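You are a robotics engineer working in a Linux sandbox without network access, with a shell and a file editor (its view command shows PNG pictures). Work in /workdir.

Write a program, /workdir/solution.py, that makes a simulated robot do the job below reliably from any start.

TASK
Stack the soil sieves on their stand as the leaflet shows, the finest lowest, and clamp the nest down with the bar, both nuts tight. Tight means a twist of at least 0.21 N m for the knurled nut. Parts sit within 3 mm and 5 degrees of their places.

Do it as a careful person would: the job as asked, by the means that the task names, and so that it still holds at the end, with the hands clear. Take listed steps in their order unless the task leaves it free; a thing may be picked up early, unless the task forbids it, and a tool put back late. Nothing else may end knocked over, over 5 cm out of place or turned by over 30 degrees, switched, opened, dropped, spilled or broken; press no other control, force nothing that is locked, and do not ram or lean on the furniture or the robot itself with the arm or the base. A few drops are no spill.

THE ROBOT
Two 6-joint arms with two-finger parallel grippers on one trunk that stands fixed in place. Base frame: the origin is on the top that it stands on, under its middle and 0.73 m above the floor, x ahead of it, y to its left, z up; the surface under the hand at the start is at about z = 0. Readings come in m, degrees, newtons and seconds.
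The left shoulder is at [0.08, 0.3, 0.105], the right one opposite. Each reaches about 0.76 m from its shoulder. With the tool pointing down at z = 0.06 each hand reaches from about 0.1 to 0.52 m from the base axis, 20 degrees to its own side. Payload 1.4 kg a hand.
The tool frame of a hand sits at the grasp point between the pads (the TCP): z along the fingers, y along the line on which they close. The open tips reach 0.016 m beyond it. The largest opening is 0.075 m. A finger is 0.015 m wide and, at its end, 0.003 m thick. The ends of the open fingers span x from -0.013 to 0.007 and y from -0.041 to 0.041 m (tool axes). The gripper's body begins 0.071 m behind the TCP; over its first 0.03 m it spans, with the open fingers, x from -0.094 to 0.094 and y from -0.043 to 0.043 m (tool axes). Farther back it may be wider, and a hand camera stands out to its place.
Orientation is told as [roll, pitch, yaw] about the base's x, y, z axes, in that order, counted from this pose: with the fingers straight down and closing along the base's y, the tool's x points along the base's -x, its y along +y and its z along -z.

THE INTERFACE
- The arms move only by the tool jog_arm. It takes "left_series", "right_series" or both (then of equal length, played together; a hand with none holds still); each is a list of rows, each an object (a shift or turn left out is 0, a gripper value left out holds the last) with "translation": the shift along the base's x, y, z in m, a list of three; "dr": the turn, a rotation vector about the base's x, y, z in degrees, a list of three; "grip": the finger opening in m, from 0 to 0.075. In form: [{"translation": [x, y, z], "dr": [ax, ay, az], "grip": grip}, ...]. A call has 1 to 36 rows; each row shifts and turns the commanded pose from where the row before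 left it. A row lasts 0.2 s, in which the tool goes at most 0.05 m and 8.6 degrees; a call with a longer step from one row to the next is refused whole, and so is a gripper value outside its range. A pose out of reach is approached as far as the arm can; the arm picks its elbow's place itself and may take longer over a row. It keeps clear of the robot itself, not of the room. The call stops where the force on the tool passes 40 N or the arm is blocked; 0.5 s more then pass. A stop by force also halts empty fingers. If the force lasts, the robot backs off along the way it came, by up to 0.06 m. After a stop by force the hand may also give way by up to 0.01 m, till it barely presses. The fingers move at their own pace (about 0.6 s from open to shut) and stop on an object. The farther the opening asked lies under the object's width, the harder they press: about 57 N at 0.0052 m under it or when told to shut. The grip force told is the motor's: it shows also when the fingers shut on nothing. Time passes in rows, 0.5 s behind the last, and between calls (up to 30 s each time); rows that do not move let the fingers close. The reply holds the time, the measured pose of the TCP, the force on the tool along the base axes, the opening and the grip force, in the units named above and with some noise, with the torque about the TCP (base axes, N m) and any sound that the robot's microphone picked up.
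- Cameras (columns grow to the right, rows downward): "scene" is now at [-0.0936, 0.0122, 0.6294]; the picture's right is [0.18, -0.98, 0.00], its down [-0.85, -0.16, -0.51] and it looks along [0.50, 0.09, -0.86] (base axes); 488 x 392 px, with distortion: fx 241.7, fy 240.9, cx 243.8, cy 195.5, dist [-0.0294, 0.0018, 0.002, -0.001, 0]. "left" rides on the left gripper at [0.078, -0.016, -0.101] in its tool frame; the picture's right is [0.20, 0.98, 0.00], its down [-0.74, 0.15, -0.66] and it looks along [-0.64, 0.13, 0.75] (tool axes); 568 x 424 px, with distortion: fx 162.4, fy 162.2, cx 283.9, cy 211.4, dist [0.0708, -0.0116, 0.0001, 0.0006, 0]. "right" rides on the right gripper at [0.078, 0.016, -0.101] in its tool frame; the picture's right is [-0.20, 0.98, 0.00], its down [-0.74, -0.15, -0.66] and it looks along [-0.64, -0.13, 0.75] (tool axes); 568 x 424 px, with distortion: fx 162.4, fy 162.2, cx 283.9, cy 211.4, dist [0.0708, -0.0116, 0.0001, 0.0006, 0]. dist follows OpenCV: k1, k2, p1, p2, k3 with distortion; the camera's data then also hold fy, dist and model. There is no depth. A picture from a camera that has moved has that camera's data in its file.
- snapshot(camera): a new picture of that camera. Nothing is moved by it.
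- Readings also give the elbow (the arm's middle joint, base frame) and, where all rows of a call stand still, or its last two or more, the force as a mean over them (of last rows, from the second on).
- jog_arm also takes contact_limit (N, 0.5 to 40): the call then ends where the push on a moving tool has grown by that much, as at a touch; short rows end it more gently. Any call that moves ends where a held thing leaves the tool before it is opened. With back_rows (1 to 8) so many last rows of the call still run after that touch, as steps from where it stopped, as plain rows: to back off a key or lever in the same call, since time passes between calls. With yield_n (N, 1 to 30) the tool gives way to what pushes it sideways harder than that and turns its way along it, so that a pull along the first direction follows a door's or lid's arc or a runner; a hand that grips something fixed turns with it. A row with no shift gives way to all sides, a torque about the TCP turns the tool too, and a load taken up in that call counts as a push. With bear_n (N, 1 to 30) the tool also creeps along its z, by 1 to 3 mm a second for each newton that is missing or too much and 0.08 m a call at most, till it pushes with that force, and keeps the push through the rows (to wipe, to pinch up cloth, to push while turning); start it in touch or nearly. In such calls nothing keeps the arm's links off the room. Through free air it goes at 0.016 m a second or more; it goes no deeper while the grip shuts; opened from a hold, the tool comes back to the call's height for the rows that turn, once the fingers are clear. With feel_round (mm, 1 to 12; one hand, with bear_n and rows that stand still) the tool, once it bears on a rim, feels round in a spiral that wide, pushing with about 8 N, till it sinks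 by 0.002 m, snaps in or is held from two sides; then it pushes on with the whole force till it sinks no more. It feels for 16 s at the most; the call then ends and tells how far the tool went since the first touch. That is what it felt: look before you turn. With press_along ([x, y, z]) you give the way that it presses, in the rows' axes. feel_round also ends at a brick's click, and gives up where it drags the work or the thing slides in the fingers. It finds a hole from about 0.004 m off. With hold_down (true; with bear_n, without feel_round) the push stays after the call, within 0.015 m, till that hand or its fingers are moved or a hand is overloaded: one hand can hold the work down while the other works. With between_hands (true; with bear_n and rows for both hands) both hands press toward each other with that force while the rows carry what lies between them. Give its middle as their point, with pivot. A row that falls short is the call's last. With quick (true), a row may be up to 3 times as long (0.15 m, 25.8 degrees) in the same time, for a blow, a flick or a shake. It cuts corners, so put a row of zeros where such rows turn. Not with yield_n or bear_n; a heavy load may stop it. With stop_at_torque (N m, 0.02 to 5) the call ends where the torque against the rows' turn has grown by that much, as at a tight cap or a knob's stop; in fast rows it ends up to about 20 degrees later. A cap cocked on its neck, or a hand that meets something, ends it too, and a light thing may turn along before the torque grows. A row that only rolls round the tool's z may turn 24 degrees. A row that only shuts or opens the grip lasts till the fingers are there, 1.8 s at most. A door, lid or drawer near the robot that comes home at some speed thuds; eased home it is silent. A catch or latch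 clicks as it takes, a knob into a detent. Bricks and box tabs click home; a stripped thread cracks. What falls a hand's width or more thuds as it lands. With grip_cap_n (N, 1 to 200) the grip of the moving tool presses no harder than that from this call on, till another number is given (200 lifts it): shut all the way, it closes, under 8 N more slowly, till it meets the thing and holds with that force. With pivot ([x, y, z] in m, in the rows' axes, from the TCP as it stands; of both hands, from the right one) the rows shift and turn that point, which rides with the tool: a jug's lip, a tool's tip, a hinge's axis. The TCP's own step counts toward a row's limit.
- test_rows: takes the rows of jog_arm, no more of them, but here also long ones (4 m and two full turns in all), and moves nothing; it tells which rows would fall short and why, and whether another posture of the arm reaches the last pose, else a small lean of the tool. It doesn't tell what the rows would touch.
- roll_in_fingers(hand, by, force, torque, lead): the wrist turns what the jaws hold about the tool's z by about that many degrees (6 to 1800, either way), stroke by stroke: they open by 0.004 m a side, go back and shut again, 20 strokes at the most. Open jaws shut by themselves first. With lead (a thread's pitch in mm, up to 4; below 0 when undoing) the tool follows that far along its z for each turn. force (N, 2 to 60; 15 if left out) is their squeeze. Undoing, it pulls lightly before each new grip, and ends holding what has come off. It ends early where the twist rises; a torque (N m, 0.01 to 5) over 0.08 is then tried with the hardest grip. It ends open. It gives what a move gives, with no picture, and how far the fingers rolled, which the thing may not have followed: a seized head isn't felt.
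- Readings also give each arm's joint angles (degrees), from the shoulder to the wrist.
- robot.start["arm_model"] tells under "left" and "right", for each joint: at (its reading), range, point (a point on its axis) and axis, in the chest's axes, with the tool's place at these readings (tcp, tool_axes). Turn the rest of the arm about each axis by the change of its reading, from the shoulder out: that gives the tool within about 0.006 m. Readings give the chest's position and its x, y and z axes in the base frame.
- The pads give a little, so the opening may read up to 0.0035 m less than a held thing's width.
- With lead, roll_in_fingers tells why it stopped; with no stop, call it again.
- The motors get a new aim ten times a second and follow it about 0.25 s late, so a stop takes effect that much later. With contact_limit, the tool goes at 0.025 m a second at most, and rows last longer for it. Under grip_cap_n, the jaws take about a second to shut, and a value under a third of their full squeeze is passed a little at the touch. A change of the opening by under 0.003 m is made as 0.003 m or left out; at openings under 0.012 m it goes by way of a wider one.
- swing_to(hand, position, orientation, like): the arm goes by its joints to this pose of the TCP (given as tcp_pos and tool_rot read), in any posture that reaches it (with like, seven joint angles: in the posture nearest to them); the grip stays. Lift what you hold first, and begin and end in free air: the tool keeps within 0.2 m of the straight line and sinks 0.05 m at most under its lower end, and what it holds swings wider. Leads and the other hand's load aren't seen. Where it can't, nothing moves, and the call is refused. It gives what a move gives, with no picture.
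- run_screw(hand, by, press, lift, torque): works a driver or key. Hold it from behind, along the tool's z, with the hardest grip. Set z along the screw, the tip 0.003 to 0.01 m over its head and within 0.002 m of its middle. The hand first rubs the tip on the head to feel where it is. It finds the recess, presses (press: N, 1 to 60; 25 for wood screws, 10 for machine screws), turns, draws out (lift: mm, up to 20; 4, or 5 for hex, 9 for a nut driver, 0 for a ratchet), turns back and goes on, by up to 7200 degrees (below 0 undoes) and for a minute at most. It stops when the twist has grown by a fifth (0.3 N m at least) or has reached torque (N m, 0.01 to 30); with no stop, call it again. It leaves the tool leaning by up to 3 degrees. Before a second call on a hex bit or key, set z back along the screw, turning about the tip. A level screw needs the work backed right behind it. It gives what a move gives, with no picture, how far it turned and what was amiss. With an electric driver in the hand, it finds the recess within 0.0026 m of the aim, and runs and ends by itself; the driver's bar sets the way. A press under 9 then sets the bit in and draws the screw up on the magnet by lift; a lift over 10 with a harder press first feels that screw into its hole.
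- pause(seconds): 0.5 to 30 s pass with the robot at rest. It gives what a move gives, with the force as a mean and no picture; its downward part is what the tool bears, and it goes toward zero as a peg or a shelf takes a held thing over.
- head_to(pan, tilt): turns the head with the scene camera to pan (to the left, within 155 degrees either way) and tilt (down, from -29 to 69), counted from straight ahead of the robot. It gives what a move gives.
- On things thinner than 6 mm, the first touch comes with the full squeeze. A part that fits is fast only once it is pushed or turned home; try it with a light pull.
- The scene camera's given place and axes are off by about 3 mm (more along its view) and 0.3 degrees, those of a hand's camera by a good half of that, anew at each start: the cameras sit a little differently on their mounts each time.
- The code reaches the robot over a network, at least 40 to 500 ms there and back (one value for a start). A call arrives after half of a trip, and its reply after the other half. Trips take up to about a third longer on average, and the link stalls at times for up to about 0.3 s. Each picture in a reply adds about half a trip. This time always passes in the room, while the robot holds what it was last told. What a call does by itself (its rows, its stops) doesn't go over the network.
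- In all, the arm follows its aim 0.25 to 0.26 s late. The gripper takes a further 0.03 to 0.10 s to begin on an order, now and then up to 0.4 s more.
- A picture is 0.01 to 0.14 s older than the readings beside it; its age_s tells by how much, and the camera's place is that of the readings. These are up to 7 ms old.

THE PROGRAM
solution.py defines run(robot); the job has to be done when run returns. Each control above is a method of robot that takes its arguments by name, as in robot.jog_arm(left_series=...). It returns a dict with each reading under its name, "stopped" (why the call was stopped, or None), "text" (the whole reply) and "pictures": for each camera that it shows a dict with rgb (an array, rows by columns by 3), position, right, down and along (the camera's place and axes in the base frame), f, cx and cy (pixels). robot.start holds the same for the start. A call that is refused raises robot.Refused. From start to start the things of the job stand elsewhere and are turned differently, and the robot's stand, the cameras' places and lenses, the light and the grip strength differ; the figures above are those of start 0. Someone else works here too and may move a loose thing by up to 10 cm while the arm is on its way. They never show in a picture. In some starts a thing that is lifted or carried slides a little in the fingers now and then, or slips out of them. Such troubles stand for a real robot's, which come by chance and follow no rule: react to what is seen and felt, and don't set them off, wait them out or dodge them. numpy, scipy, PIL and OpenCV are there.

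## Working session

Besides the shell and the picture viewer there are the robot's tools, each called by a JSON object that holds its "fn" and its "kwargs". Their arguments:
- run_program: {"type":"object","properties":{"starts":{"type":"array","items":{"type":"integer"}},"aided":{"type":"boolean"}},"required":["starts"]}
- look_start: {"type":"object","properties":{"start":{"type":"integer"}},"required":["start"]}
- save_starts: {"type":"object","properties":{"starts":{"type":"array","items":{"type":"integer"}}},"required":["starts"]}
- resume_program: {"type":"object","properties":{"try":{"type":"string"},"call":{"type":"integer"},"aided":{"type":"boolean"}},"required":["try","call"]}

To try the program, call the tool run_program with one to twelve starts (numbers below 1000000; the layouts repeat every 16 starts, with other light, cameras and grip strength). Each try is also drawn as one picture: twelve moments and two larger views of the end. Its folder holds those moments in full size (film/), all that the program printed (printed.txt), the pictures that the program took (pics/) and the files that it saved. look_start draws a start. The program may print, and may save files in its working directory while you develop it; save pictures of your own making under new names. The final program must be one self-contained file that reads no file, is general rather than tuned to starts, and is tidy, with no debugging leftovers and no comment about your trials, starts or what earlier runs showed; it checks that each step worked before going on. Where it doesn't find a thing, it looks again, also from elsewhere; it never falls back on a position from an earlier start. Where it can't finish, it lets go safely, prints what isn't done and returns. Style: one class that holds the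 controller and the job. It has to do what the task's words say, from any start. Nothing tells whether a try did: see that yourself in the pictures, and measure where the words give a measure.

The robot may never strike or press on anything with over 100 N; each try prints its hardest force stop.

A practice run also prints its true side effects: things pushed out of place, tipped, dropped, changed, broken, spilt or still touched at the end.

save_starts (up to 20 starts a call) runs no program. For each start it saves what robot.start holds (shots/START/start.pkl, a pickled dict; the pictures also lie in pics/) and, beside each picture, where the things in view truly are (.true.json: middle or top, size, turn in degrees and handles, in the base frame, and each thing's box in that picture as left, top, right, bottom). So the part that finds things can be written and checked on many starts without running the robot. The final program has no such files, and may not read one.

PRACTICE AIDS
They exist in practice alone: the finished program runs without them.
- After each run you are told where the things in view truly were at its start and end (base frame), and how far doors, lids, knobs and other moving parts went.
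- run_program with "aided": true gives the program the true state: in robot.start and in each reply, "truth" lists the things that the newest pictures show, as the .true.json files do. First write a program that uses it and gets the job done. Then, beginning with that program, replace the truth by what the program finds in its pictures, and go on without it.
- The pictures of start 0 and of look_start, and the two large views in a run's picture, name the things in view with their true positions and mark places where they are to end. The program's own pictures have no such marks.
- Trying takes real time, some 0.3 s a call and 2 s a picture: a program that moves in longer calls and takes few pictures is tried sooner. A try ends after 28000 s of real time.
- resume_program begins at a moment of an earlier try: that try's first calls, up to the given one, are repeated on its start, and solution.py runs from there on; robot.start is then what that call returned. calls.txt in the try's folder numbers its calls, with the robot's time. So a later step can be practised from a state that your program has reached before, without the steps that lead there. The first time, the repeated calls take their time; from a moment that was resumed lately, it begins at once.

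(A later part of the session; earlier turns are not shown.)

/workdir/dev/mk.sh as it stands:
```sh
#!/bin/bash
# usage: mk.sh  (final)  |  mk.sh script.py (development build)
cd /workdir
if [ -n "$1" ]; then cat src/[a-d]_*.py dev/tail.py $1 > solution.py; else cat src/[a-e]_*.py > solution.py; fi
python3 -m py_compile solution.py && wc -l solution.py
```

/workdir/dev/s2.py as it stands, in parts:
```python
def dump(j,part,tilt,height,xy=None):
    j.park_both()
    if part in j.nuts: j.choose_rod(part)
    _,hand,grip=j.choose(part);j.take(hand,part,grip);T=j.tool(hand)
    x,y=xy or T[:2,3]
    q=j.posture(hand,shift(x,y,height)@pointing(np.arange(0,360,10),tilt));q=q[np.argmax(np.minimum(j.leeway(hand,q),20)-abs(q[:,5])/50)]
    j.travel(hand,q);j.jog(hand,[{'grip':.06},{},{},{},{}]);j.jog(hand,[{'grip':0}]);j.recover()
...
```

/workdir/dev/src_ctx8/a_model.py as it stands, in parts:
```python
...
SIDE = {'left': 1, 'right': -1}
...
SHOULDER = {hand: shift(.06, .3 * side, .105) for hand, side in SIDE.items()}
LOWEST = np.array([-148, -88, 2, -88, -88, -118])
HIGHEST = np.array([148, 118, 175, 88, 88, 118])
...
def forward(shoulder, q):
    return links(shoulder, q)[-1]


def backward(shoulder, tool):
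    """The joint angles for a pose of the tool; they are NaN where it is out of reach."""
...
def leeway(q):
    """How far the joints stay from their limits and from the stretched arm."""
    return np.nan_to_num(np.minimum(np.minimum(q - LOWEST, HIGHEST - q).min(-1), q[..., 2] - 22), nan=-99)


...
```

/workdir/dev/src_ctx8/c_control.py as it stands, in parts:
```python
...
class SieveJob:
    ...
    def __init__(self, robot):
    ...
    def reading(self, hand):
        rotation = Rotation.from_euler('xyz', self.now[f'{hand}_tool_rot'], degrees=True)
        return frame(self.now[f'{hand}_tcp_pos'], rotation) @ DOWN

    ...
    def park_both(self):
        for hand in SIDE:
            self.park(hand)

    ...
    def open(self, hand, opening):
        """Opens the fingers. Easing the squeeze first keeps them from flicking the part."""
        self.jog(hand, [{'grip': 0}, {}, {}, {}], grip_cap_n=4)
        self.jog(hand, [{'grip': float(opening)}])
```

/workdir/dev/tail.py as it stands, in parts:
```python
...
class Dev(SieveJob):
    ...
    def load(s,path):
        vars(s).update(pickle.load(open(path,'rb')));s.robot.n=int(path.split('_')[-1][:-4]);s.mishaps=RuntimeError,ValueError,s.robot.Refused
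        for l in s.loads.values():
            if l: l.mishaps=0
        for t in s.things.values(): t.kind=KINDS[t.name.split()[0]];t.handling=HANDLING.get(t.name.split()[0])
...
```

{"fn": "run_program", "kwargs": {"starts": [88,89,90,91,92,93,94,95,96,97,98,99]}}

```text
start 88: the program ran to its end; ended at 1195 s after 563 calls; force stops 0; side effects: none; picture: runs/036_start88/film.png
truly, at the start (base frame, m): sieve stand middle [0.264, 0.003, 0.096], turned 168.0 degrees; sieve pan middle [0.437, -0.199, 0.015], turned -71.0 degrees; blue sieve middle [0.34, 0.426, 0.018], turned -95.0 degrees; green sieve middle [0.218, -0.363, 0.018], turned 23.0 degrees; yellow sieve middle [0.375, 0.227, 0.018], turned -71.0 degrees; red sieve middle [0.216, -0.171, 0.018], turned -146.0 degrees; sieve lid middle [0.215, 0.197, 0.017], turned -85.0 degrees; clamp bar middle [0.59, 0.326, 0.008], turned 59.0 degrees; knurled nut middle [0.412, -0.418, 0.01], turned -125.0 degrees; knurled nut middle [0.383, -0.522, 0.01], turned -45.0 degrees; soil bag packet middle [0.64, -0.5, 0.025], turned -86.0 degrees; sieve leaflet middle [0.62, -0.039, 0.133], turned -90.0 degrees
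truly, at the end (base frame, m): sieve stand middle [0.265, 0.002, 0.096], turned 168.0 degrees; sieve pan middle [0.264, 0.002, 0.032], turned -82.0 degrees; blue sieve middle [0.265, 0.002, 0.058], turned -161.0 degrees; green sieve middle [0.265, 0.002, 0.086], turned 17.0 degrees; yellow sieve middle [0.265, 0.002, 0.114], turned -113.0 degrees; red sieve middle [0.265, 0.002, 0.142], turned -140.0 degrees; sieve lid middle [0.264, 0.002, 0.169], turned -103.0 degrees; clamp bar middle [0.265, 0.002, 0.171], turned -12.0 degrees; knurled nut middle [0.188, 0.019, 0.189], turned 159.0 degrees; knurled nut middle [0.341, -0.014, 0.19], turned 87.0 degrees
The nest is stacked and clamped.

start 89: the program ran to its end; ended at 1238 s after 712 calls; force stops 0; side effects: none; picture: runs/036_start89/film.png
truly, at the start (base frame, m): sieve stand middle [0.376, -0.019, 0.096], turned 9.0 degrees; sieve pan middle [0.427, -0.19, 0.015], turned -80.0 degrees; blue sieve middle [0.299, 0.362, 0.018], turned -133.0 degrees; green sieve middle [0.279, -0.448, 0.018], turned -28.0 degrees; yellow sieve middle [0.437, 0.134, 0.018], turned 89.0 degrees; red sieve middle [0.22, -0.229, 0.018], turned 70.0 degrees; sieve lid middle [0.153, 0.022, 0.017], turned 15.0 degrees; clamp bar middle [0.508, 0.307, 0.008], turned 177.0 degrees; knurled nut middle [0.511, -0.329, 0.01], turned 77.0 degrees; knurled nut middle [0.546, -0.258, 0.01], turned 133.0 degrees; soil bag packet middle [0.64, -0.5, 0.025], turned -86.0 degrees; sieve leaflet middle [0.617, -0.004, 0.133], turned -91.0 degrees
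truly, at the end (base frame, m): sieve stand middle [0.377, -0.019, 0.096], turned 9.0 degrees; sieve pan middle [0.378, -0.019, 0.032], turned -64.0 degrees; blue sieve middle [0.377, -0.018, 0.058], turned -149.0 degrees; green sieve middle [0.377, -0.018, 0.086], turned 42.0 degrees; yellow sieve middle [0.378, -0.018, 0.114], turned 97.0 degrees; red sieve middle [0.378, -0.018, 0.142], turned 104.0 degrees; sieve lid middle [0.377, -0.018, 0.169], turned -18.0 degrees; clamp bar middle [0.377, -0.018, 0.171], turned -171.0 degrees; knurled nut middle [0.3, -0.031, 0.19], turned 178.0 degrees; knurled nut middle [0.454, -0.007, 0.189], turned -44.0 degrees
Could not fit the yellow yet: the yellow was not where it had been.
Could not fit the bar yet: the bar does not go right down.
The nest is stacked and clamped.

start 90: the program ran to its end; ended at 1098 s after 635 calls; force stops 0; side effects: none; picture: runs/036_start90/film.png
truly, at the start (base frame, m): sieve stand middle [0.358, 0.014, 0.096], turned -18.0 degrees; sieve pan middle [0.43, -0.172, 0.015], turned -88.0 degrees; blue sieve middle [0.319, 0.347, 0.018], turned -88.0 degrees; green sieve middle [0.225, -0.43, 0.018], turned -20.0 degrees; yellow sieve middle [0.443, 0.207, 0.018], turned -84.0 degrees; red sieve middle [0.29, -0.229, 0.018], turned 175.0 degrees; sieve lid middle [0.292, 0.18, 0.017], turned -94.0 degrees; clamp bar middle [0.526, 0.444, 0.008], turned -25.0 degrees; knurled nut middle [0.138, -0.077, 0.01], turned 147.0 degrees; knurled nut middle [0.445, -0.384, 0.01], turned -12.0 degrees; soil bag packet middle [0.64, -0.5, 0.025], turned -86.0 degrees; sieve leaflet middle [0.612, 0.011, 0.133], turned -89.0 degrees
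truly, at the end (base frame, m): sieve stand middle [0.358, 0.014, 0.096], turned -18.0 degrees; sieve pan middle [0.357, 0.014, 0.032], turned -105.0 degrees; blue sieve middle [0.358, 0.014, 0.058], turned -131.0 degrees; green sieve middle [0.358, 0.013, 0.086], turned 40.0 degrees; yellow sieve middle [0.358, 0.013, 0.114], turned -119.0 degrees; red sieve middle [0.359, 0.013, 0.142], turned -155.0 degrees; sieve lid middle [0.359, 0.013, 0.169], turned -111.0 degrees; clamp bar middle [0.359, 0.015, 0.171], turned -18.0 degrees; knurled nut middle [0.284, 0.038, 0.19], turned -131.0 degrees; knurled nut middle [0.432, -0.01, 0.189], turned -91.0 degrees
Could not fit the pan yet: the pan was not where it had been.
The nest is stacked and clamped.

start 91: the program ran to its end; ended at 1061 s after 583 calls; force stops 0; side effects: none; picture: runs/036_start91/film.png
truly, at the start (base frame, m): sieve stand middle [0.35, -0.032, 0.096], turned 81.0 degrees; sieve pan middle [0.431, -0.224, 0.015], turned -91.0 degrees; blue sieve middle [0.338, 0.396, 0.018], turned 1.0 degrees; green sieve middle [0.339, -0.359, 0.018], turned -99.0 degrees; yellow sieve middle [0.304, 0.152, 0.018], turned -95.0 degrees; red sieve middle [0.182, -0.189, 0.018], turned 143.0 degrees; sieve lid middle [0.164, 0.039, 0.017], turned -68.0 degrees; clamp bar middle [0.536, 0.388, 0.008], turned -69.0 degrees; knurled nut middle [0.489, -0.315, 0.01], turned -127.0 degrees; knurled nut middle [0.607, -0.306, 0.01], turned 14.0 degrees; soil bag packet middle [0.64, -0.5, 0.025], turned -86.0 degrees; sieve leaflet middle [0.62, 0.026, 0.133], turned -89.0 degrees
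truly, at the end (base frame, m): sieve stand middle [0.35, -0.032, 0.096], turned 81.0 degrees; sieve pan middle [0.35, -0.032, 0.032], turned -49.0 degrees; blue sieve middle [0.35, -0.032, 0.058], turned -89.0 degrees; green sieve middle [0.351, -0.032, 0.086], turned -39.0 degrees; yellow sieve middle [0.351, -0.032, 0.114], turned -116.0 degrees; red sieve middle [0.35, -0.031, 0.142], turned 157.0 degrees; sieve lid middle [0.35, -0.032, 0.169], turned -102.0 degrees; clamp bar middle [0.349, -0.033, 0.171], turned -99.0 degrees; knurled nut middle [0.337, -0.109, 0.19], turned -43.0 degrees; knurled nut middle [0.363, 0.045, 0.189], turned -98.0 degrees
The nest is stacked and clamped.

start 92: the program ran to its end; ended at 1067 s after 584 calls; force stops 0; side effects: none; picture: runs/036_start92/film.png
truly, at the start (base frame, m): sieve stand middle [0.342, 0.072, 0.096], turned -167.0 degrees; sieve pan middle [0.523, -0.243, 0.015], turned 81.0 degrees; blue sieve middle [0.304, 0.46, 0.018], turned 5.0 degrees; green sieve middle [0.304, -0.364, 0.018], turned -96.0 degrees; yellow sieve middle [0.415, 0.285, 0.018], turned -87.0 degrees; red sieve middle [0.182, -0.113, 0.018], turned -135.0 degrees; sieve lid middle [0.266, 0.27, 0.017], turned -176.0 degrees; clamp bar middle [0.558, 0.502, 0.008], turned 50.0 degrees; knurled nut middle [0.384, -0.095, 0.01], turned 6.0 degrees; knurled nut middle [0.505, -0.373, 0.01], turned 10.0 degrees; soil bag packet middle [0.64, -0.4, 0.025], turned -86.0 degrees; sieve leaflet middle [0.609, 0.08, 0.133], turned -90.0 degrees
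truly, at the end (base frame, m): sieve stand middle [0.342, 0.072, 0.096], turned -167.0 degrees; sieve pan middle [0.342, 0.073, 0.032], turned 108.0 degrees; blue sieve middle [0.343, 0.072, 0.058], turned -44.0 degrees; green sieve middle [0.343, 0.072, 0.086], turned -33.0 degrees; yellow sieve middle [0.342, 0.071, 0.114], turned -116.0 degrees; red sieve middle [0.342, 0.071, 0.142], turned -105.0 degrees; sieve lid middle [0.342, 0.071, 0.169], turned 136.0 degrees; clamp bar middle [0.342, 0.071, 0.171], turned 13.0 degrees; knurled nut middle [0.418, 0.089, 0.19], turned 73.0 degrees; knurled nut middle [0.266, 0.055, 0.189], turned -113.0 degrees
Could not put on nut 2 yet: the nut 2 was not where it had been.
The nest is stacked and clamped.

start 93: the program ran to its end; ended at 648 s after 330 calls; force stops 0; side effects: none; picture: runs/036_start93/film.png
truly, at the start (base frame, m): sieve stand middle [0.315, 0.048, 0.096], turned 87.0 degrees; sieve pan middle [0.426, -0.147, 0.015], turned 90.0 degrees; blue sieve middle [0.341, 0.431, 0.018], turned 95.0 degrees; green sieve middle [0.273, -0.333, 0.018], turned 13.0 degrees; yellow sieve middle [0.422, 0.228, 0.018], turned -87.0 degrees; red sieve middle [0.272, -0.161, 0.018], turned 112.0 degrees; sieve lid middle [0.249, 0.258, 0.017], turned -125.0 degrees; clamp bar middle [0.533, 0.461, 0.008], turned -176.0 degrees; knurled nut middle [0.386, -0.274, 0.01], turned -84.0 degrees; knurled nut middle [0.405, -0.396, 0.01], turned -21.0 degrees; soil bag packet middle [0.64, -0.4, 0.025], turned -86.0 degrees; sieve leaflet middle [0.621, 0.076, 0.133], turned -91.0 degrees
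truly, at the end (base frame, m): sieve stand middle [0.315, 0.048, 0.096], turned 87.0 degrees; sieve pan middle [0.314, 0.048, 0.033], turned 147.0 degrees; blue sieve middle [0.315, 0.048, 0.059], turned 1.0 degrees; green sieve middle [0.316, 0.048, 0.087], turned 101.0 degrees; yellow sieve middle [0.316, 0.047, 0.115], turned -126.0 degrees; red sieve middle [0.316, 0.048, 0.143], turned 139.0 degrees; sieve lid middle [0.316, 0.048, 0.169], turned -176.0 degrees; clamp bar middle [0.316, 0.049, 0.172], turned 87.0 degrees; knurled nut middle [0.512, 0.085, 0.015], turned -169.0 degrees; knurled nut middle [0.405, -0.396, 0.01], turned -21.0 degrees
Could not fit the red yet: the fingers did not close cleanly on the red.
Could not put on nut 1 yet: the right arm was stopped: stopped in row 10 (right hand): the held thing left the tool; the commanded pose is now the measured one.
Could not put on nut 1 yet: the right arm was stopped: stopped in row 20 (right hand): the arm was blocked (arm near the robot's body); the commanded pose is now the measured one.
Could not put on nut 1 yet: the right arm was stopped: row 21 (row 21: the arm would meet the robot's body; short by 0.009 m and 0.0 degrees).
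Could not put on nut 1 yet: the right arm was stopped: row 19 (row 19: the arm would meet the robot's body; short by 0.009 m and 2.0 degrees).
Could not put on nut 1 yet: the right arm was stopped: row 19 (row 19: the arm would meet the robot's body; short by 0.009 m and 3.0 degrees).
Could not put on nut 1 yet: the right arm was stopped: row 20 (row 20: the arm would meet the robot's body; short by 0.011 m and 1.0 degrees).
Could not put on nut 1 yet: the right arm was stopped: row 20 (row 20: the arm would meet the robot's body; short by 0.01 m and 3.0 degrees).
Could not put on nut 1 yet: the right arm was stopped: row 19 (row 19: the arm would meet the robot's body; short by 0.01 m and 3.0 degrees).
Could not put on nut 1 yet: the right arm was stopped: row 19 (row 19: the arm would meet the robot's body; short by 0.011 m and 3.0 degrees).
Could not put on nut 1 yet: the right arm was stopped: row 19 (row 19: the arm would meet the robot's body; short by 0.007 m and 2.0 degrees).
Not done: put on nut 1, run down nut 1, put on nut 2, run down nut 2, tighten nut 1, tighten nut 2

start 94: the program ran to its end; ended at 1037 s after 576 calls; force stops 0; side effects: none; picture: runs/036_start94/film.png
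truly, at the start (base frame, m): sieve stand middle [0.331, -0.12, 0.096], turned -7.0 degrees; sieve pan middle [0.422, -0.344, 0.015], turned -147.0 degrees; blue sieve middle [0.186, 0.256, 0.018], turned -66.0 degrees; green sieve middle [0.358, -0.55, 0.018], turned 132.0 degrees; yellow sieve middle [0.292, 0.054, 0.018], turned 84.0 degrees; red sieve middle [0.201, -0.282, 0.018], turned -30.0 degrees; sieve lid middle [0.146, -0.016, 0.017], turned -173.0 degrees; clamp bar middle [0.534, 0.271, 0.008], turned 164.0 degrees; knurled nut middle [0.61, -0.356, 0.01], turned 174.0 degrees; knurled nut middle [0.161, -0.402, 0.01], turned -146.0 degrees; sieve leaflet middle [0.614, -0.049, 0.133], turned -89.0 degrees; soil bag packet middle [0.64, -0.6, 0.025], turned -86.0 degrees
truly, at the end (base frame, m): sieve stand middle [0.331, -0.12, 0.096], turned -7.0 degrees; sieve pan middle [0.332, -0.12, 0.032], turned -124.0 degrees; blue sieve middle [0.331, -0.121, 0.058], turned -110.0 degrees; green sieve middle [0.331, -0.121, 0.086], turned -162.0 degrees; yellow sieve middle [0.331, -0.12, 0.114], turned 66.0 degrees; red sieve middle [0.33, -0.12, 0.142], turned 3.0 degrees; sieve lid middle [0.331, -0.12, 0.169], turned 144.0 degrees; clamp bar middle [0.331, -0.121, 0.171], turned 173.0 degrees; knurled nut middle [0.254, -0.111, 0.189], turned 67.0 degrees; knurled nut middle [0.409, -0.129, 0.19], turned 22.0 degrees
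Could not fit the pan yet: the pan was not where it had been.
The nest is stacked and clamped.

start 95: the program ran to its end; ended at 1041 s after 600 calls; force stops 0; side effects: none; picture: runs/036_start95/film.png
truly, at the start (base frame, m): sieve stand middle [0.388, -0.111, 0.096], turned -106.0 degrees; sieve pan middle [0.474, -0.397, 0.015], turned -163.0 degrees; blue sieve middle [0.128, 0.152, 0.018], turned -71.0 degrees; green sieve middle [0.289, -0.585, 0.018], turned -177.0 degrees; yellow sieve middle [0.345, 0.088, 0.018], turned -60.0 degrees; red sieve middle [0.218, -0.274, 0.018], turned -83.0 degrees; sieve lid middle [0.134, -0.052, 0.017], turned -152.0 degrees; clamp bar middle [0.367, 0.282, 0.008], turned 76.0 degrees; knurled nut middle [0.356, -0.307, 0.01], turned 66.0 degrees; sieve leaflet middle [0.615, -0.097, 0.133], turned -89.0 degrees; soil bag packet middle [0.64, -0.6, 0.025], turned -86.0 degrees
truly, at the end (base frame, m): sieve stand middle [0.388, -0.111, 0.096], turned -106.0 degrees; sieve pan middle [0.389, -0.111, 0.033], turned -104.0 degrees; blue sieve middle [0.388, -0.111, 0.058], turned -129.0 degrees; green sieve middle [0.388, -0.111, 0.086], turned -82.0 degrees; yellow sieve middle [0.388, -0.111, 0.114], turned -82.0 degrees; red sieve middle [0.388, -0.111, 0.142], turned -45.0 degrees; sieve lid middle [0.389, -0.11, 0.169], turned 162.0 degrees; clamp bar middle [0.387, -0.11, 0.171], turned 74.0 degrees; knurled nut middle [0.366, -0.186, 0.19], turned 148.0 degrees; knurled nut middle [0.41, -0.036, 0.189], turned 50.0 degrees
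The nest is stacked and clamped.

start 96: the program ran to its end; ended at 1015 s after 542 calls; force stops 0; side effects: none; picture: runs/036_start96/film.png
truly, at the start (base frame, m): sieve stand middle [0.378, 0.066, 0.096], turned 110.0 degrees; sieve pan middle [0.417, -0.164, 0.015], turned -86.0 degrees; blue sieve middle [0.183, 0.515, 0.018], turned -82.0 degrees; green sieve middle [0.264, -0.362, 0.018], turned 160.0 degrees; yellow sieve middle [0.407, 0.345, 0.018], turned -102.0 degrees; red sieve middle [0.18, -0.127, 0.018], turned -139.0 degrees; sieve lid middle [0.156, 0.194, 0.017], turned 94.0 degrees; clamp bar middle [0.501, 0.517, 0.008], turned -153.0 degrees; knurled nut middle [0.623, -0.271, 0.01], turned -139.0 degrees; knurled nut middle [0.386, -0.397, 0.01], turned -16.0 degrees; soil bag packet middle [0.64, -0.4, 0.025], turned -86.0 degrees; sieve leaflet middle [0.624, 0.101, 0.133], turned -90.0 degrees
truly, at the end (base frame, m): sieve stand middle [0.378, 0.066, 0.096], turned 110.0 degrees; sieve pan middle [0.377, 0.065, 0.032], turned -65.0 degrees; blue sieve middle [0.379, 0.066, 0.058], turned 169.0 degrees; green sieve middle [0.379, 0.066, 0.086], turned -78.0 degrees; yellow sieve middle [0.378, 0.065, 0.114], turned -138.0 degrees; red sieve middle [0.378, 0.066, 0.142], turned -100.0 degrees; sieve lid middle [0.378, 0.066, 0.169], turned 66.0 degrees; clamp bar middle [0.379, 0.066, 0.171], turned 110.0 degrees; knurled nut middle [0.405, -0.007, 0.189], turned -168.0 degrees; knurled nut middle [0.351, 0.139, 0.189], turned 45.0 degrees
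The nest is stacked and clamped.

start 97: the program ran to its end; ended at 1031 s after 558 calls; force stops 0; side effects: none; picture: runs/036_start97/film.png
truly, at the start (base frame, m): sieve stand middle [0.384, -0.078, 0.096], turned 99.0 degrees; sieve pan middle [0.43, -0.332, 0.015], turned -105.0 degrees; blue sieve middle [0.465, 0.389, 0.018], turned 46.0 degrees; green sieve middle [0.245, -0.514, 0.018], turned 92.0 degrees; yellow sieve middle [0.473, 0.174, 0.018], turned -111.0 degrees; red sieve middle [0.246, -0.3, 0.018], turned 92.0 degrees; sieve lid middle [0.124, -0.074, 0.017], turned -95.0 degrees; clamp bar middle [0.21, 0.127, 0.008], turned -177.0 degrees; knurled nut middle [0.414, -0.539, 0.01], turned 101.0 degrees; knurled nut middle [0.45, -0.453, 0.01], turned 92.0 degrees; sieve leaflet middle [0.619, -0.144, 0.133], turned -91.0 degrees; soil bag packet middle [0.64, -0.6, 0.025], turned -86.0 degrees
truly, at the end (base frame, m): sieve stand middle [0.385, -0.078, 0.096], turned 99.0 degrees; sieve pan middle [0.385, -0.077, 0.032], turned -7.0 degrees; blue sieve middle [0.385, -0.078, 0.058], turned -25.0 degrees; green sieve middle [0.384, -0.077, 0.086], turned -127.0 degrees; yellow sieve middle [0.385, -0.078, 0.114], turned -143.0 degrees; red sieve middle [0.384, -0.077, 0.142], turned 142.0 degrees; sieve lid middle [0.385, -0.077, 0.169], turned -134.0 degrees; clamp bar middle [0.384, -0.078, 0.171], turned 99.0 degrees; knurled nut middle [0.397, -0.155, 0.19], turned -151.0 degrees; knurled nut middle [0.373, -0.001, 0.189], turned 3.0 degrees
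Could not fit the green yet: the green was not where it had been.
The nest is stacked and clamped.

start 98: the program ran to its end; ended at 1150 s after 591 calls; force stops 0; side effects: none; picture: runs/036_start98/film.png
truly, at the start (base frame, m): sieve stand middle [0.28, -0.013, 0.096], turned -176.0 degrees; sieve pan middle [0.416, -0.244, 0.015], turned -87.0 degrees; blue sieve middle [0.287, 0.361, 0.018], turned -77.0 degrees; green sieve middle [0.403, -0.509, 0.018], turned -119.0 degrees; yellow sieve middle [0.396, 0.222, 0.018], turned -90.0 degrees; red sieve middle [0.19, -0.219, 0.018], turned -102.0 degrees; sieve lid middle [0.225, 0.152, 0.017], turned -81.0 degrees; clamp bar middle [0.525, 0.39, 0.008], turned -161.0 degrees; knurled nut middle [0.328, -0.373, 0.01], turned 149.0 degrees; knurled nut middle [0.532, -0.209, 0.01], turned 11.0 degrees; sieve leaflet middle [0.611, 0.068, 0.133], turned -90.0 degrees; soil bag packet middle [0.64, -0.5, 0.025], turned -86.0 degrees
truly, at the end (base frame, m): sieve stand middle [0.28, -0.013, 0.096], turned -176.0 degrees; sieve pan middle [0.281, -0.013, 0.032], turned -68.0 degrees; blue sieve middle [0.281, -0.014, 0.058], turned -108.0 degrees; green sieve middle [0.281, -0.014, 0.086], turned -65.0 degrees; yellow sieve middle [0.281, -0.015, 0.114], turned -118.0 degrees; red sieve middle [0.281, -0.016, 0.142], turned -79.0 degrees; sieve lid middle [0.281, -0.015, 0.169], turned -108.0 degrees; clamp bar middle [0.281, -0.014, 0.171], turned -176.0 degrees; knurled nut middle [0.203, -0.019, 0.189], turned -178.0 degrees; knurled nut middle [0.358, -0.008, 0.189], turned 0.0 degrees
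Could not fit the lid yet: the lid was not where it had been.
The nest is stacked and clamped.

start 99: the program ran to its end; ended at 1067 s after 584 calls; force stops 0; side effects: none; picture: runs/036_start99/film.png
truly, at the start (base frame, m): sieve stand middle [0.248, -0.031, 0.096], turned 9.0 degrees; sieve pan middle [0.407, -0.205, 0.015], turned -7.0 degrees; blue sieve middle [0.252, 0.295, 0.018], turned -147.0 degrees; green sieve middle [0.24, -0.359, 0.018], turned -7.0 degrees; yellow sieve middle [0.42, 0.145, 0.018], turned 67.0 degrees; red sieve middle [0.156, -0.201, 0.018], turned 7.0 degrees; sieve lid middle [0.18, 0.133, 0.017], turned 23.0 degrees; clamp bar middle [0.579, 0.342, 0.008], turned -148.0 degrees; knurled nut middle [0.301, -0.487, 0.01], turned 52.0 degrees; knurled nut middle [0.392, -0.301, 0.01], turned -9.0 degrees; soil bag packet middle [0.64, -0.5, 0.025], turned -86.0 degrees; sieve leaflet middle [0.613, -0.03, 0.133], turned -89.0 degrees
truly, at the end (base frame, m): sieve stand middle [0.248, -0.031, 0.096], turned 9.0 degrees; sieve pan middle [0.249, -0.031, 0.032], turned -1.0 degrees; blue sieve middle [0.249, -0.031, 0.058], turned -122.0 degrees; green sieve middle [0.248, -0.031, 0.086], turned 3.0 degrees; yellow sieve middle [0.249, -0.03, 0.114], turned 52.0 degrees; red sieve middle [0.249, -0.03, 0.142], turned 21.0 degrees; sieve lid middle [0.249, -0.03, 0.169], turned 2.0 degrees; clamp bar middle [0.248, -0.031, 0.171], turned 9.0 degrees; knurled nut middle [0.325, -0.019, 0.189], turned -8.0 degrees; knurled nut middle [0.171, -0.043, 0.19], turned 115.0 degrees
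The nest is stacked and clamped.
```

```bash
cd /workdir; ls runs/036_start93 | head; wc -l runs/036_start93/calls.txt; sed -n 285,335p runs/036_start93/calls.txt | cut -c1-260
```

```text
calls.txt
film
film.png
pics
printed.txt
solution.py
330 runs/036_start93/calls.txt
285 503.5 s snapshot
286 510.1 s jog_arm
287 510.2 s snapshot
288 517.2 s jog_arm
289 517.3 s snapshot
290 525.2 s jog_arm
291 527.1 s head_to
292 527.2 s snapshot
293 531.1 s jog_arm
294 531.2 s snapshot
295 538.1 s jog_arm
296 544.6 s jog_arm
297 544.7 s snapshot
298 549.5 s jog_arm
299 551.0 s head_to
300 551.1 s snapshot
301 558.3 s jog_arm
302 558.4 s snapshot
303 563.5 s jog_arm
304 563.6 s snapshot
305 570.5 s jog_arm
306 570.6 s snapshot
307 575.5 s jog_arm
308 575.6 s snapshot
309 582.5 s jog_arm
310 582.6 s snapshot
311 587.5 s jog_arm
312 587.6 s snapshot
313 594.6 s jog_arm
314 594.7 s snapshot
315 599.8 s jog_arm
316 599.9 s snapshot
317 606.9 s jog_arm
318 607.0 s snapshot
319 612.0 s jog_arm
320 612.1 s snapshot
321 618.9 s jog_arm
322 619.0 s snapshot
323 624.6 s jog_arm
324 624.7 s snapshot
325 631.5 s jog_arm
326 631.7 s snapshot
327 636.6 s jog_arm
328 636.7 s snapshot
329 643.7 s jog_arm
330 648.3 s jog_arm
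```

View /workdir/runs/036_start93/film.png

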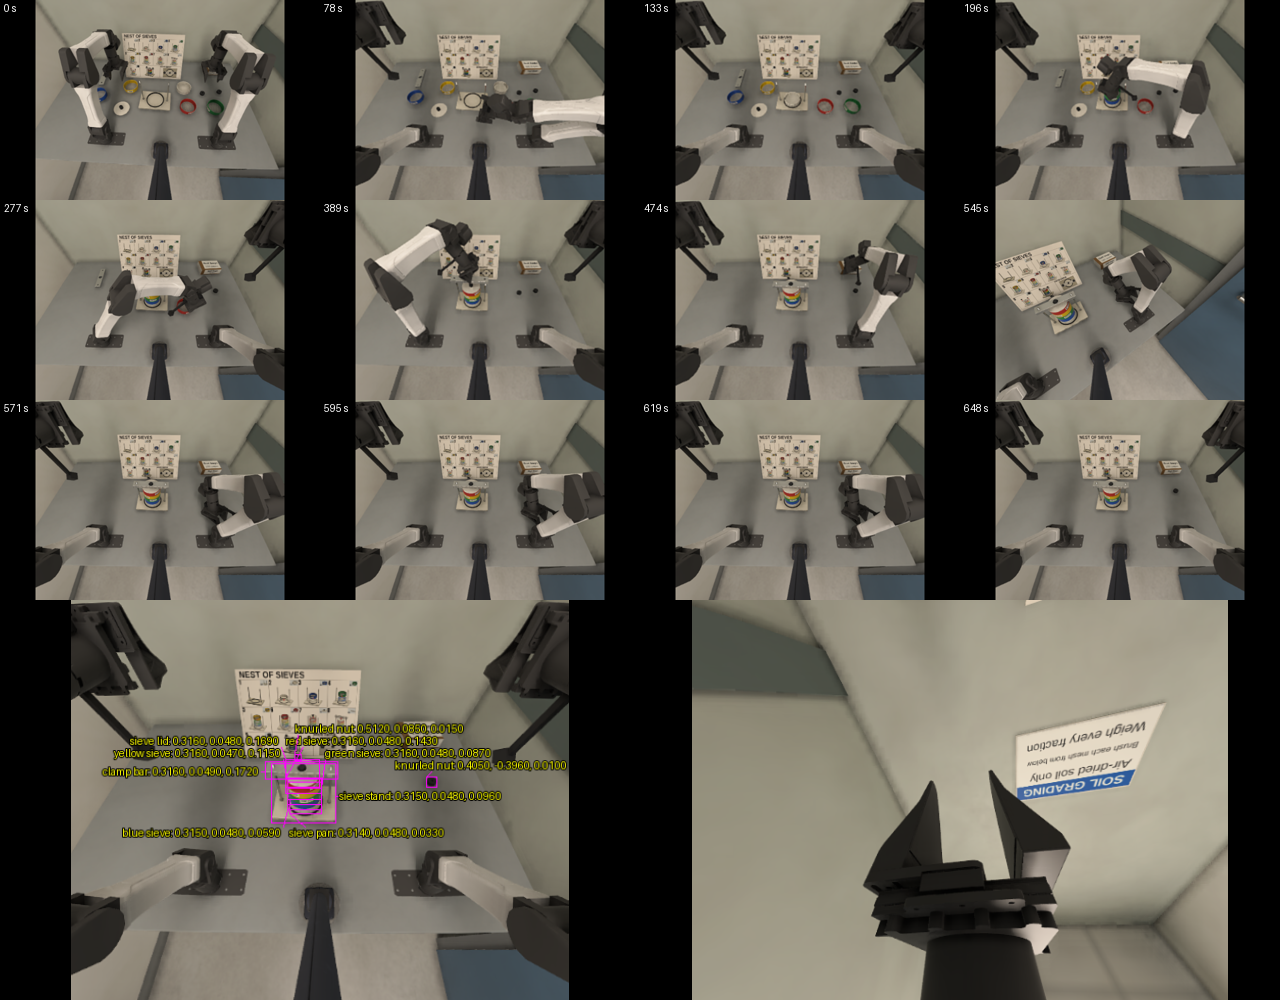

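```bash
cd /workdir; cat dev/tail.py; cat dev/s1.py; cat dev/s4.py; cat dev/s3.py; grep -l "robot's body" runs/*/out.txt runs/*/printed.txt 2>/dev/null
```

```text
# ================= development wrapper
import sys,pickle,time,traceback
np.set_printoptions(precision=4,suppress=True,linewidth=170)
class Proxy:
    def __init__(s,r): s.r=r;s.start=r.start;s.Refused=r.Refused;s.log=[('start',{},r.start)];s.truth={};s.n=0;s.note(r.start)
    def note(s,o):
        for t in o.get('truth',[]): s.truth.setdefault(t['name'],[]).append(t)
    def __getattr__(s,name):
        def f(**k):
            o=getattr(s.r,name)(**k);s.n+=1;s.log.append((name,k,o));s.note(o)
            if name!='snapshot':
                h='left' if 'left_series' in k or k.get('hand')=='left' else 'right'
                ex=[(a,b) for a,b in o.items() if 'of reach' in a or 'sound' in a or 'feel' in a]
                print('  #%d %s %s %d t%.1f'%(s.n,name[:4],h[0],len(k.get(h+'_series',[])),o['time_s']),o[h+'_tcp_pos'],'F',o[h+'_force'],'T',o[h+'_torque'],'w',o[h+'_gripper_width'],o[h+'_finger_force'],(o['stopped'] or '')[:70],ex or '',{a:b for a,b in k.items() if 'series' not in a} or '')
            return o
        return f
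FITS=[]
_fit=fit
def fit(view,faces,guess,cov,others=()):
    f=_fit(view,faces,guess,cov,others);e=f and outline(view,faces,f.pose,others)
    FITS.append(dict(n=view.n,f=f and vars(f),guess=guess,px=e and e.pixels,cov=cov));return f
class Dev(SieveJob):
    def look(s,c):
        v=super().look(c);v.n=s.robot.n;s.robot.log[-1][2]['hidden']=np.packbits(v.hidden);s.robot.log[-1][2]['last']=s.now;return v
    def tell(s,tag,v,name,r):
        F=FITS[-1];F['name']=tag+' '+name;f=F['f'];F['eye']=s.eye(v)
        print('  @%d %s %s %s %s'%(v.n,v.camera[0],tag,name,r),f and 'sc %.2f ev %d su %.1f d %s'%(f['score'],f['evidence'],f['surprise'],(gap(f['pose'],F['guess'])*([1e3]*3+[57.3]*3)).round(1)),end=' ')
    def sight(s,v,t):
        r=super().sight(v,t)
        if r is not None: s.tell('sight',v,t.name,r);print(s.state[t.slots].round(4).tolist()[:4+2*(t.fallen or t.mounted)])
        return r
    def seek(s,v,t,r):
        k=len(FITS);o=super().seek(v,t,r);print('  seek @%d'%v.n,t.name,o,['%.2f'%F['f']['score'] for F in FITS[k:] if F['f']]);return o
    def watch(s,v):
        k=len(FITS);r=super().watch(v);FITS[k:]=sorted(FITS[k:],key=lambda F:F['f']['score']-.01*F['f']['surprise'] if F['f'] else -9);s.tell('watch',v,s.loads[v.camera].thing.name,r);H=s.hold(v.camera);print((H[:3,3]*1e3).round(1),'lean %.1f'%lean(s.tool(v.camera)@H));return r
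    def route(s,h,g,o):
        t=time.time();p=super().route(h,g,o);print('  route',h,len(p),'%.1fs'%(time.time()-t),'room %.3f'%min(s.clearance(h,np.linspace(a,b,30)).min() for a,b in zip(p,p[1:])));return p
    def choose(s,t):
        t0=time.time();r=super().choose(t);print('CHOOSE',t.name,t.rod,'%.2f'%r[0],r[1],r[1] and ('tilt %.0f'%(180-lean(r[2])),r[2][:3,3]),'%.1fs'%(time.time()-t0));return r
    def lower(s,h,place,rise,*a,**k):
        m=super().lower(h,place,rise,*a,**k);print('   MISS at %.0f:'%(rise*1e3),(m*([1e3]*3+[57.3]*3)).round(1));return m
    def accept(s,part):
        off=inv(s.seat(part))@s.pose(part);print('   SEAT',part.name,(off[:3,3]*1e3).round(1),lean(off).round(1));return super().accept(part)
    def open(s,h,o):
        if not s.loads[h]: print('   STROKE',[s.state[n.slots[2]].round(4) for n in s.nuts if n.mounted],[(b['centre'],b['yaw']) for b in s.robot.truth.get('knurled nut',[])[-2:] if b['centre'][2]>.1])
        super().open(h,o)
    def close(s,h):
        for n in s.nuts:
            if n.mounted and norm((d:=(inv(s.pose(n))@s.tool(h))[:3,3])[:2])<.03: print('   CLOSE',n.name,(np.r_[d[:2]+.005*(lambda v:v/norm(v))((inv(s.pose(n))@s.tool(h))[:2,2]),d[2]-.0195]*1e3).round(1))
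        super().close(h)
    def recover(s): s.mark('failed');s.robot.failed=True;super().recover()
    def remaining(s):
        r=super().remaining();t=r[0][0] if r else 'end'
        if t!=getattr(s.robot,'__dict__').get('title'): s.mark('next '+t);s.robot.title=t
        if r and r[0][0]==getattr(s,'until',0): raise KeyboardInterrupt
        return r
    def mark(s,tag):
        if tag=='failed' and s.robot.truth: print('   ALL',[(t['name'][:6],t['centre'],t['tilt']) for t in s.robot.snapshot(camera='scene').get('truth',[]) if t['name'][:7] not in('soil ba','sieve l') or 'lid' in t['name']])
        d={k:v for k,v in vars(s).items() if k not in('robot','mishaps')};pickle.dump(d,open('ck_%d.pkl'%s.robot.n,'wb'));print('== MARK',tag,s.robot.n,'real %.0f'%(time.time()-T0),[(v[-1]['centre'],v[-1]['tilt']) for k,v in s.robot.truth.items() if tag.split()[-1] in k or 'stand' in k]);sys.stdout.flush()
    def load(s,path):
        vars(s).update(pickle.load(open(path,'rb')));s.robot.n=int(path.split('_')[-1][:-4]);s.mishaps=RuntimeError,ValueError,s.robot.Refused
        for l in s.loads.values():
            if l: l.mishaps=0
        for t in s.things.values(): t.kind=KINDS[t.name.split()[0]];t.handling=HANDLING.get(t.name.split()[0])
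    def report(s):
        sd=np.sqrt(np.diag(s.covariance))
        for h in SIDE: x=s.state[SLOTS[h]];print(h,x[:6].round(1),x[12:18].round(1),(x[18:21]*1e3).round(1),'base',(x[24:]*1e3).round(1),'sd',sd[SLOTS[h]][:6].round(1),(sd[SLOTS[h]][18:21]*1e3).round(1))
        for t in s.things.values(): print(t.name,t.known,s.pose(t)[:3,3],'%.1f'%heading(s.pose(t)),sd[t.slots])
def run(robot):
    global T0
    T0=time.time();out=sys.stdout;sys.stdout=open('out.txt','w');p=Proxy(robot)
    try:
        j=Dev.__new__(Dev);j.robot=p;j.until=None
        try: script(j,p)
        except KeyboardInterrupt: pass
        except Exception: print(traceback.format_exc());print(traceback.format_exc()[-600:],file=out)
        j.report()
    finally:
        pickle.dump(dict(log=p.log,fits=FITS,n0=p.n-len(p.log)+1),open('log.pkl','wb'));sys.stdout.close();sys.stdout=out;print('real %.0f s, %d calls'%(time.time()-T0,p.n))
def script(j,p):
    j.__init__(p);j.work()
def script(j,p):
    j.load('/workdir/runs/033_start77/ck_372.pkl');j.now=p.start;j.work()
def chaos(j,p,rate,seed):
    rng=np.random.default_rng(seed);jog=j.jog;count=Counter()
    def wild(hand,rows,**k):
        load=j.loads[hand]
        if load and sys._getframe(2).f_code.co_name=='travel' and sys._getframe(3).f_code.co_name=='hover' and len(rows)>8 and count[load.thing.name]<1 and rng.random()<rate:
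            count[load.thing.name]+=1;i=int(rng.integers(0,len(rows)-2));w=j.opening(hand)
            print('DROP',load.thing.name,'row',i,'of',len(rows))
            rows=[dict(r) for r in rows];rows[i]['grip']=min(w+.012,.075);rows=rows[:i+3];jog(hand,rows,**k);print('   dropped near',j.tool(hand)[:3,3])
            jog(hand,[{'grip':0}]);return 'the held thing left the tool'
        return jog(hand,rows,**k)
    j.jog=wild
    mark=j.mark
    def mk(tag):
        del j.jog,j.mark;mark(tag);j.jog=wild;j.mark=mk
    j.mark=mk
def script(j,p):
    j.__init__(p);chaos(j,p,.45,int(abs(p.start['left_tcp_pos'][0]*1e4+p.start['right_tcp_pos'][2]*1e6)))
    j.until='run down nut 1';j.work()
runs/035_start51/out.txt
runs/035_start55/out.txt
runs/036_start93/printed.txt
```

```bash
cd /workdir; grep -h -B1 "robot's body" runs/035_start5[15]/out.txt | cut -c1-250 | head -20; ls runs/036_start93/pics | tail -32 | head -12; python3 - <<'E'
import json,glob
for f in sorted(glob.glob('runs/036_start93/pics/*right.json'))[-12:]:
    d=json.load(open(f));print(f[-16:],d['position'],d['along'])
E
cat dev/lib.py; cat dev/show.py
```

```text
  route left 2 0.2s room 0.060
  #243 jog_ l 16 t504.6 [0.1173, 0.1811, 0.0981] F [1.0, -1.5, 1.1] T [0.02, -0.02, 0.05] w 0.0261 0.1  [('left hand out of reach, approached as far as the arm can', "row 15 (row 15: the arm would meet the robot's body; short by 0.014 m and 3.0 degre
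Could not fit the yellow yet: the left arm was stopped: row 15 (row 15: the arm would meet the robot's body; short by 0.014 m and 3.0 degrees).
--
  route left 2 0.6s room 0.054
  #160 jog_ l 13 t380.7 [0.1919, 0.2939, 0.102] F [-0.6, 0.4, 1.4] T [0.02, -0.02, 0.06] w 0.0 46.6  [('left hand out of reach, approached as far as the arm can', "row 12 (row 12: the arm would meet the robot's body; short by 0.011 m and 2.0 degrees)
Could not fit the blue yet: the left arm was stopped: row 12 (row 12: the arm would meet the robot's body; short by 0.011 m and 2.0 degrees).
--
  route left 2 0.6s room 0.062
  #186 jog_ l 12 t435.1 [0.1901, 0.2789, 0.1122] F [0.1, -0.5, 0.5] T [0.05, 0.0, 0.03] w 0.0 46.2  [('left hand out of reach, approached as far as the arm can', "row 11 (row 11: the arm would meet the robot's body; short by 0.007 m and 1.0 degrees)"
Could not fit the blue yet: the left arm was stopped: row 11 (row 11: the arm would meet the robot's body; short by 0.007 m and 1.0 degrees).
--
  route left 2 0.2s room 0.061
  #434 jog_ l 11 t1068.0 [0.1899, 0.3462, 0.0882] F [0.6, 1.3, 2.2] T [-0.03, -0.03, -0.05] w 0.0 45.5  [('left hand out of reach, approached as far as the arm can', "row 6 (row 6: the arm would meet the robot's body; short by 0.002 m and 3.0 degrees
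Could not fit the blue yet: the left arm was stopped: row 6 (row 6: the arm would meet the robot's body; short by 0.002 m and 3.0 degrees).
--
  route left 2 0.2s room 0.028
  #445 jog_ l 18 t1086.5 [0.209, 0.3081, 0.0788] F [-1.0, -1.7, -0.2] T [0.05, 0.01, 0.01] w 0.0 46.1  [('left hand out of reach, approached as far as the arm can', "row 3 (row 3: the arm would meet the robot's body; short by 0.003 m and 6.0 degrees)
Could not fit the blue yet: the left arm was stopped: row 3 (row 3: the arm would meet the robot's body; short by 0.003 m and 6.0 degrees).
331_scene.json
331_scene.png
334_scene.json
334_scene.png
336_scene.json
336_scene.png
338_scene.json
338_scene.png
340_scene.json
340_scene.png
342_scene.json
342_scene.png
s/130_right.json [0.2344, -0.0614, 0.1787] [0.254, 0.9094, -0.3293]
s/284_right.json [0.2671, -0.2703, 0.1139] [0.9308, -0.0337, -0.3639]
s/286_right.json [0.2642, -0.2708, 0.0993] [0.9305, -0.0344, -0.3645]
s/288_right.json [0.2654, -0.2694, 0.0735] [0.9318, -0.028, -0.3619]
s/292_right.json [0.2674, -0.2697, 0.1114] [0.9308, -0.0295, -0.3643]
s/299_right.json [0.1785, -0.1891, 0.1888] [0.2256, -0.6202, -0.7513]
s/306_right.json [0.3847, -0.3573, 0.1228] [0.9218, 0.3178, -0.2222]
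s/312_right.json [0.3351, -0.2416, 0.2204] [0.2395, 0.9552, -0.1738]
s/318_right.json [0.127, -0.1879, 0.1859] [0.4102, -0.6273, -0.662]
s/320_right.json [0.4143, -0.2729, 0.1606] [0.937, -0.0544, -0.345]
s/322_right.json [0.4824, -0.2508, 0.1247] [0.3396, -0.9014, -0.2688]
s/328_right.json [0.0554, -0.184, 0.1979] [0.6598, -0.217, -0.7194]
import glob,pickle,json,sys,time
exec(compile(''.join(open(f).read() for f in sorted(glob.glob('/workdir/src/[a-d]_*.py'))),'/workdir/solution.py','exec'))
np.set_printoptions(precision=4,suppress=True,linewidth=170)
NAME={'blue sieve':'blue','green sieve':'green','yellow sieve':'yellow','red sieve':'red','clamp bar':'bar','knurled nut':'nut','sieve leaflet':'leaflet','sieve lid':'lid','sieve pan':'pan','sieve stand':'stand','soil bag packet':'packet'}
def truth(s):
    T={}
    for k in (s%16,s%16+16):
      for c in ['scene','left','right']:
        for t in json.load(open(f'/workdir/shots/{k}/pics/000_{c}.true.json'))['things']: T[(NAME[t['name']],tuple(np.round(t['centre'],2)))]=t
    out=[]
    for (n,_),t in T.items():
        x,y,_=t['centre'];yaw=t['yaw']
        if n in('leaflet','packet'): yaw+=90
        W=shift(x,y)@turn(Z,yaw)
        if n=='leaflet': W=W@shift(x=-.092)
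        out.append((n,W))
    return out
def start(s): return pickle.load(open(f'/workdir/shots/{s}/start.pkl','rb'))
def loadlog(pat): return pickle.load(open(glob.glob(f'/workdir/runs/{pat}/log.pkl')[0],'rb'))
def tcp_of(o,h): return frame(o[h+'_tcp_pos'],Rotation.from_euler('xyz',o[h+'_tool_rot'],degrees=True))@DOWN
def oldview(L,i):
    h,p=list(L[i][2]['pictures'].items())[0];v=view_of(p);v.name=h;v.rgb=p['rgb'];o=L[i][2]['last']
    if h!='scene':
        T=inv(v.pose)@tcp_of(o,h);w=o[h+'_gripper_width']
        for s in(-1,1):
            for part in(FINGER_SECTIONS[:3],FINGER_SECTIONS[2:]): hide(v,carry(T,[(x,s*(w/2+y),z) for z,t,a,b in part for x in(a,b) for y in(0,t)]))
        hide(v,carry(T,list(product((.01,-.097),(-.045,.045),(-.064,-.09)))));hide(v,carry(T,list(product((-.015,-.05),(-.03,.03),(-.09,-.17)))))
    return v
def armcov(T0,mm=6,deg=3.5):
    A=np.eye(6);a=T0[:3,3]-[0,-.008,.126];A[:3,3:]=-np.cross(np.eye(3),a);return A@spread(mm/1e3,deg)@A.T
def sheet(ims,cols=4,name='sheet.png'):
    H=max(i.shape[0] for i in ims);W=max(i.shape[1] for i in ims)
    ims=[np.pad(i,((0,H-i.shape[0]),(0,W-i.shape[1]),(0,0))) for i in ims]
    while len(ims)%cols: ims.append(ims[0]*0)
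    cv2.imwrite('/workdir/dev/'+name,np.vstack([np.hstack(ims[i:i+cols]) for i in range(0,len(ims),cols)])[:,:,::-1])
def crop(rgb,uv,O=400,dots=True,flip=True,pad=20):
    c=(uv.min(0)+uv.max(0))/2;S=(uv.max(0)-uv.min(0)).max()+pad;k=O/S*(-1 if flip else 1)
    im=cv2.warpAffine(rgb,np.array([[k,0,O/2-k*c[0]],[0,k,O/2-k*c[1]]]),(O,O),flags=cv2.INTER_CUBIC)
    if dots:
        for a in uv: cv2.circle(im,tuple(np.round(O/2+k*(a-c)).astype(int).tolist()),1,(255,0,255),-1)
    return im
def runlog(n,s='*'):
    D=pickle.load(open(glob.glob('/workdir/runs/%03d_start%s/log.pkl'%(n,s))[0],'rb'));return Rec(**D)
def runview(D,n):
    o=D.log[n-D.n0][2];c,p=list(o['pictures'].items())[0];v=view_of(p);v.camera=c;v.rgb=p['rgb'];v.o=o
    v.hidden=np.unpackbits(o['hidden'])[:v.hidden.size].reshape(v.hidden.shape);return v
def loadck(path):
    j=SieveJob.__new__(SieveJob);vars(j).update(pickle.load(open(path,'rb')))
    for t in j.things.values(): t.kind=KINDS[t.name.split()[0]];t.handling=HANDLING.get(t.name.split()[0])
    return j
EXTRA={5:(.33,-.42),15:(.42,-.5)}
def fake(s):
    class R: Refused=KeyError
    r=R();r.start=start(s);j=SieveJob(r);j.now=dict(j.now);k=0
    for n,W in truth(s):
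        if n=='nut': k+=1;n='nut %d'%k
        j.assume(j.things[n],(W[0,3],W[1,3],0,heading(W),0,30*(n=='leaflet')),.001)
    if k<2: j.assume(j.things['nut 2'],(*EXTRA[s%16],0,0,0,0),.001)
    for h in SIDE: put(j,h,PARKED)
    return j
def put(j,h,q,w=None):
    T=forward(SHOULDER[h],q);j.now[h+'_tcp_pos']=T[:3,3];j.now[h+'_tool_rot']=Rotation.from_matrix((T@DOWN)[:3,:3]).as_euler('xyz',degrees=True)
    if w is not None: j.now[h+'_gripper_width']=w
# show.py run n [n ...] : pictures with fitted edges; options: -r raw, -f full
exec(open('/workdir/dev/lib.py').read())
opt=[a for a in sys.argv[1:] if a[0]=='-'];args=[a for a in sys.argv[1:] if a[0]!='-']
D=runlog(*args[0].split(':')[:1] and [int(args[0].split(':')[0])]+args[0].split(':')[1:]);ims=[];COL=[(255,0,255),(0,255,255),(255,128,0),(0,255,0),(255,255,255),(255,255,0)]
O=int(([a[2:] for a in opt if a[1]=='s']+[640])[0]);cols=int(([a[2:] for a in opt if a[1]=='c']+[2])[0])
for n in map(int,args[1:]):
    v=runview(D,n);Fs=[F for F in D.fits if F['n']==n and F.get('px') is not None and 'name' in F]
    uv=np.array([[0,0],v.rgb.shape[1::-1]]) if '-f' in opt or not Fs else Fs[0]['px']
    c=(uv.min(0)+uv.max(0))/2;S=(uv.max(0)-uv.min(0)).max()+(0 if '-f' in opt else 40);k=O/S*(1 if v.camera=='scene' else -1)
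    im=cv2.warpAffine(v.rgb,np.array([[k,0,O/2-k*c[0]],[0,k,O/2-k*c[1]]]),(O,O),flags=cv2.INTER_CUBIC)
    if '-g' in opt: im=(255*(im/255.)**.6).astype(np.uint8)
    if '-b' in opt: ims.append(im.copy())
    if '-r' not in opt:
      for F,col in zip(Fs,COL*3):
        for a in F['px']: cv2.circle(im,tuple(np.round(O/2+k*(a-c)).astype(int).tolist()),1,col,-1)
    cv2.putText(im,str(n),(5,20),0,.7,(255,255,255),2);ims.append(im)
sheet(ims,min(cols,len(ims)))
```

```bash
cd /workdir; cat > dev/s5.py <<'E'
def script(j,p):
    j.__init__(p);j.park_both();rng=np.random.default_rng(1);res=[]
    for hand in SIDE:
        q0=backward(SHOULDER[hand],j.reading(hand));n=0
        while n<260:
            q=rng.uniform(LOWEST+5,HIGHEST-5);q[0]=rng.uniform(-110,110);T=forward(SHOULDER[hand],q)
            r=norm(T[:2,3]-SHOULDER[hand][:2,3]);rm=norm(T[:2,3])
            if not(.02<T[2,3]<.3 and (r<.22 or rm<.18) and T[2,2]<-.2 and T[0,3]>0 and leeway(q)>3): continue
            path=np.linspace(q0,q,36);P=forward(SHOULDER[hand],path)
            rows=[{'translation':s[:3].tolist(),'dr':np.degrees(s[3:]).tolist()} for s in map(gap,P[1:],P)]
            try: o=p.r.test_rows(**{hand+'_series':rows})
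            except Exception as e: print(e);n+=1;continue
            n+=1;res.append((hand,path,{k:v for k,v in o.items() if k!='pictures'}))
            if n<6: print(o)
    pickle.dump(res,open('self.pkl','wb'))
E
dev/mk.sh dev/s5.py
```

```text
1694 solution.py
```

{"fn": "run_program", "kwargs": {"starts": [13], "aided": true}}

```text
start 13: the program ran to its end; ended at 35 s after 522 calls; force stops 0; side effects: none; picture: runs/037_start13/film.png
truly, at the start (base frame, m): sieve stand middle [0.315, 0.048, 0.096], turned 87.0 degrees; sieve pan middle [0.426, -0.147, 0.015], turned 90.0 degrees; blue sieve middle [0.341, 0.431, 0.018], turned 95.0 degrees; green sieve middle [0.273, -0.333, 0.018], turned 13.0 degrees; yellow sieve middle [0.422, 0.228, 0.018], turned -87.0 degrees; red sieve middle [0.272, -0.161, 0.018], turned 112.0 degrees; sieve lid middle [0.249, 0.258, 0.017], turned -125.0 degrees; clamp bar middle [0.533, 0.461, 0.008], turned -176.0 degrees; knurled nut middle [0.386, -0.274, 0.01], turned -84.0 degrees; knurled nut middle [0.405, -0.396, 0.01], turned -21.0 degrees; soil bag packet middle [0.64, -0.4, 0.025], turned -86.0 degrees; sieve leaflet middle [0.621, 0.076, 0.133], turned -91.0 degrees
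truly, at the end (base frame, m): sieve stand middle [0.315, 0.048, 0.096], turned 87.0 degrees; sieve pan middle [0.426, -0.147, 0.015], turned 90.0 degrees; blue sieve middle [0.341, 0.431, 0.018], turned 95.0 degrees; green sieve middle [0.273, -0.333, 0.018], turned 13.0 degrees; yellow sieve middle [0.422, 0.228, 0.018], turned -87.0 degrees; red sieve middle [0.272, -0.161, 0.018], turned 112.0 degrees; sieve lid middle [0.249, 0.258, 0.017], turned -125.0 degrees; clamp bar middle [0.533, 0.461, 0.008], turned -176.0 degrees; knurled nut middle [0.386, -0.274, 0.01], turned -84.0 degrees; knurled nut middle [0.405, -0.396, 0.01], turned -21.0 degrees
real 63 s, 2 calls
```

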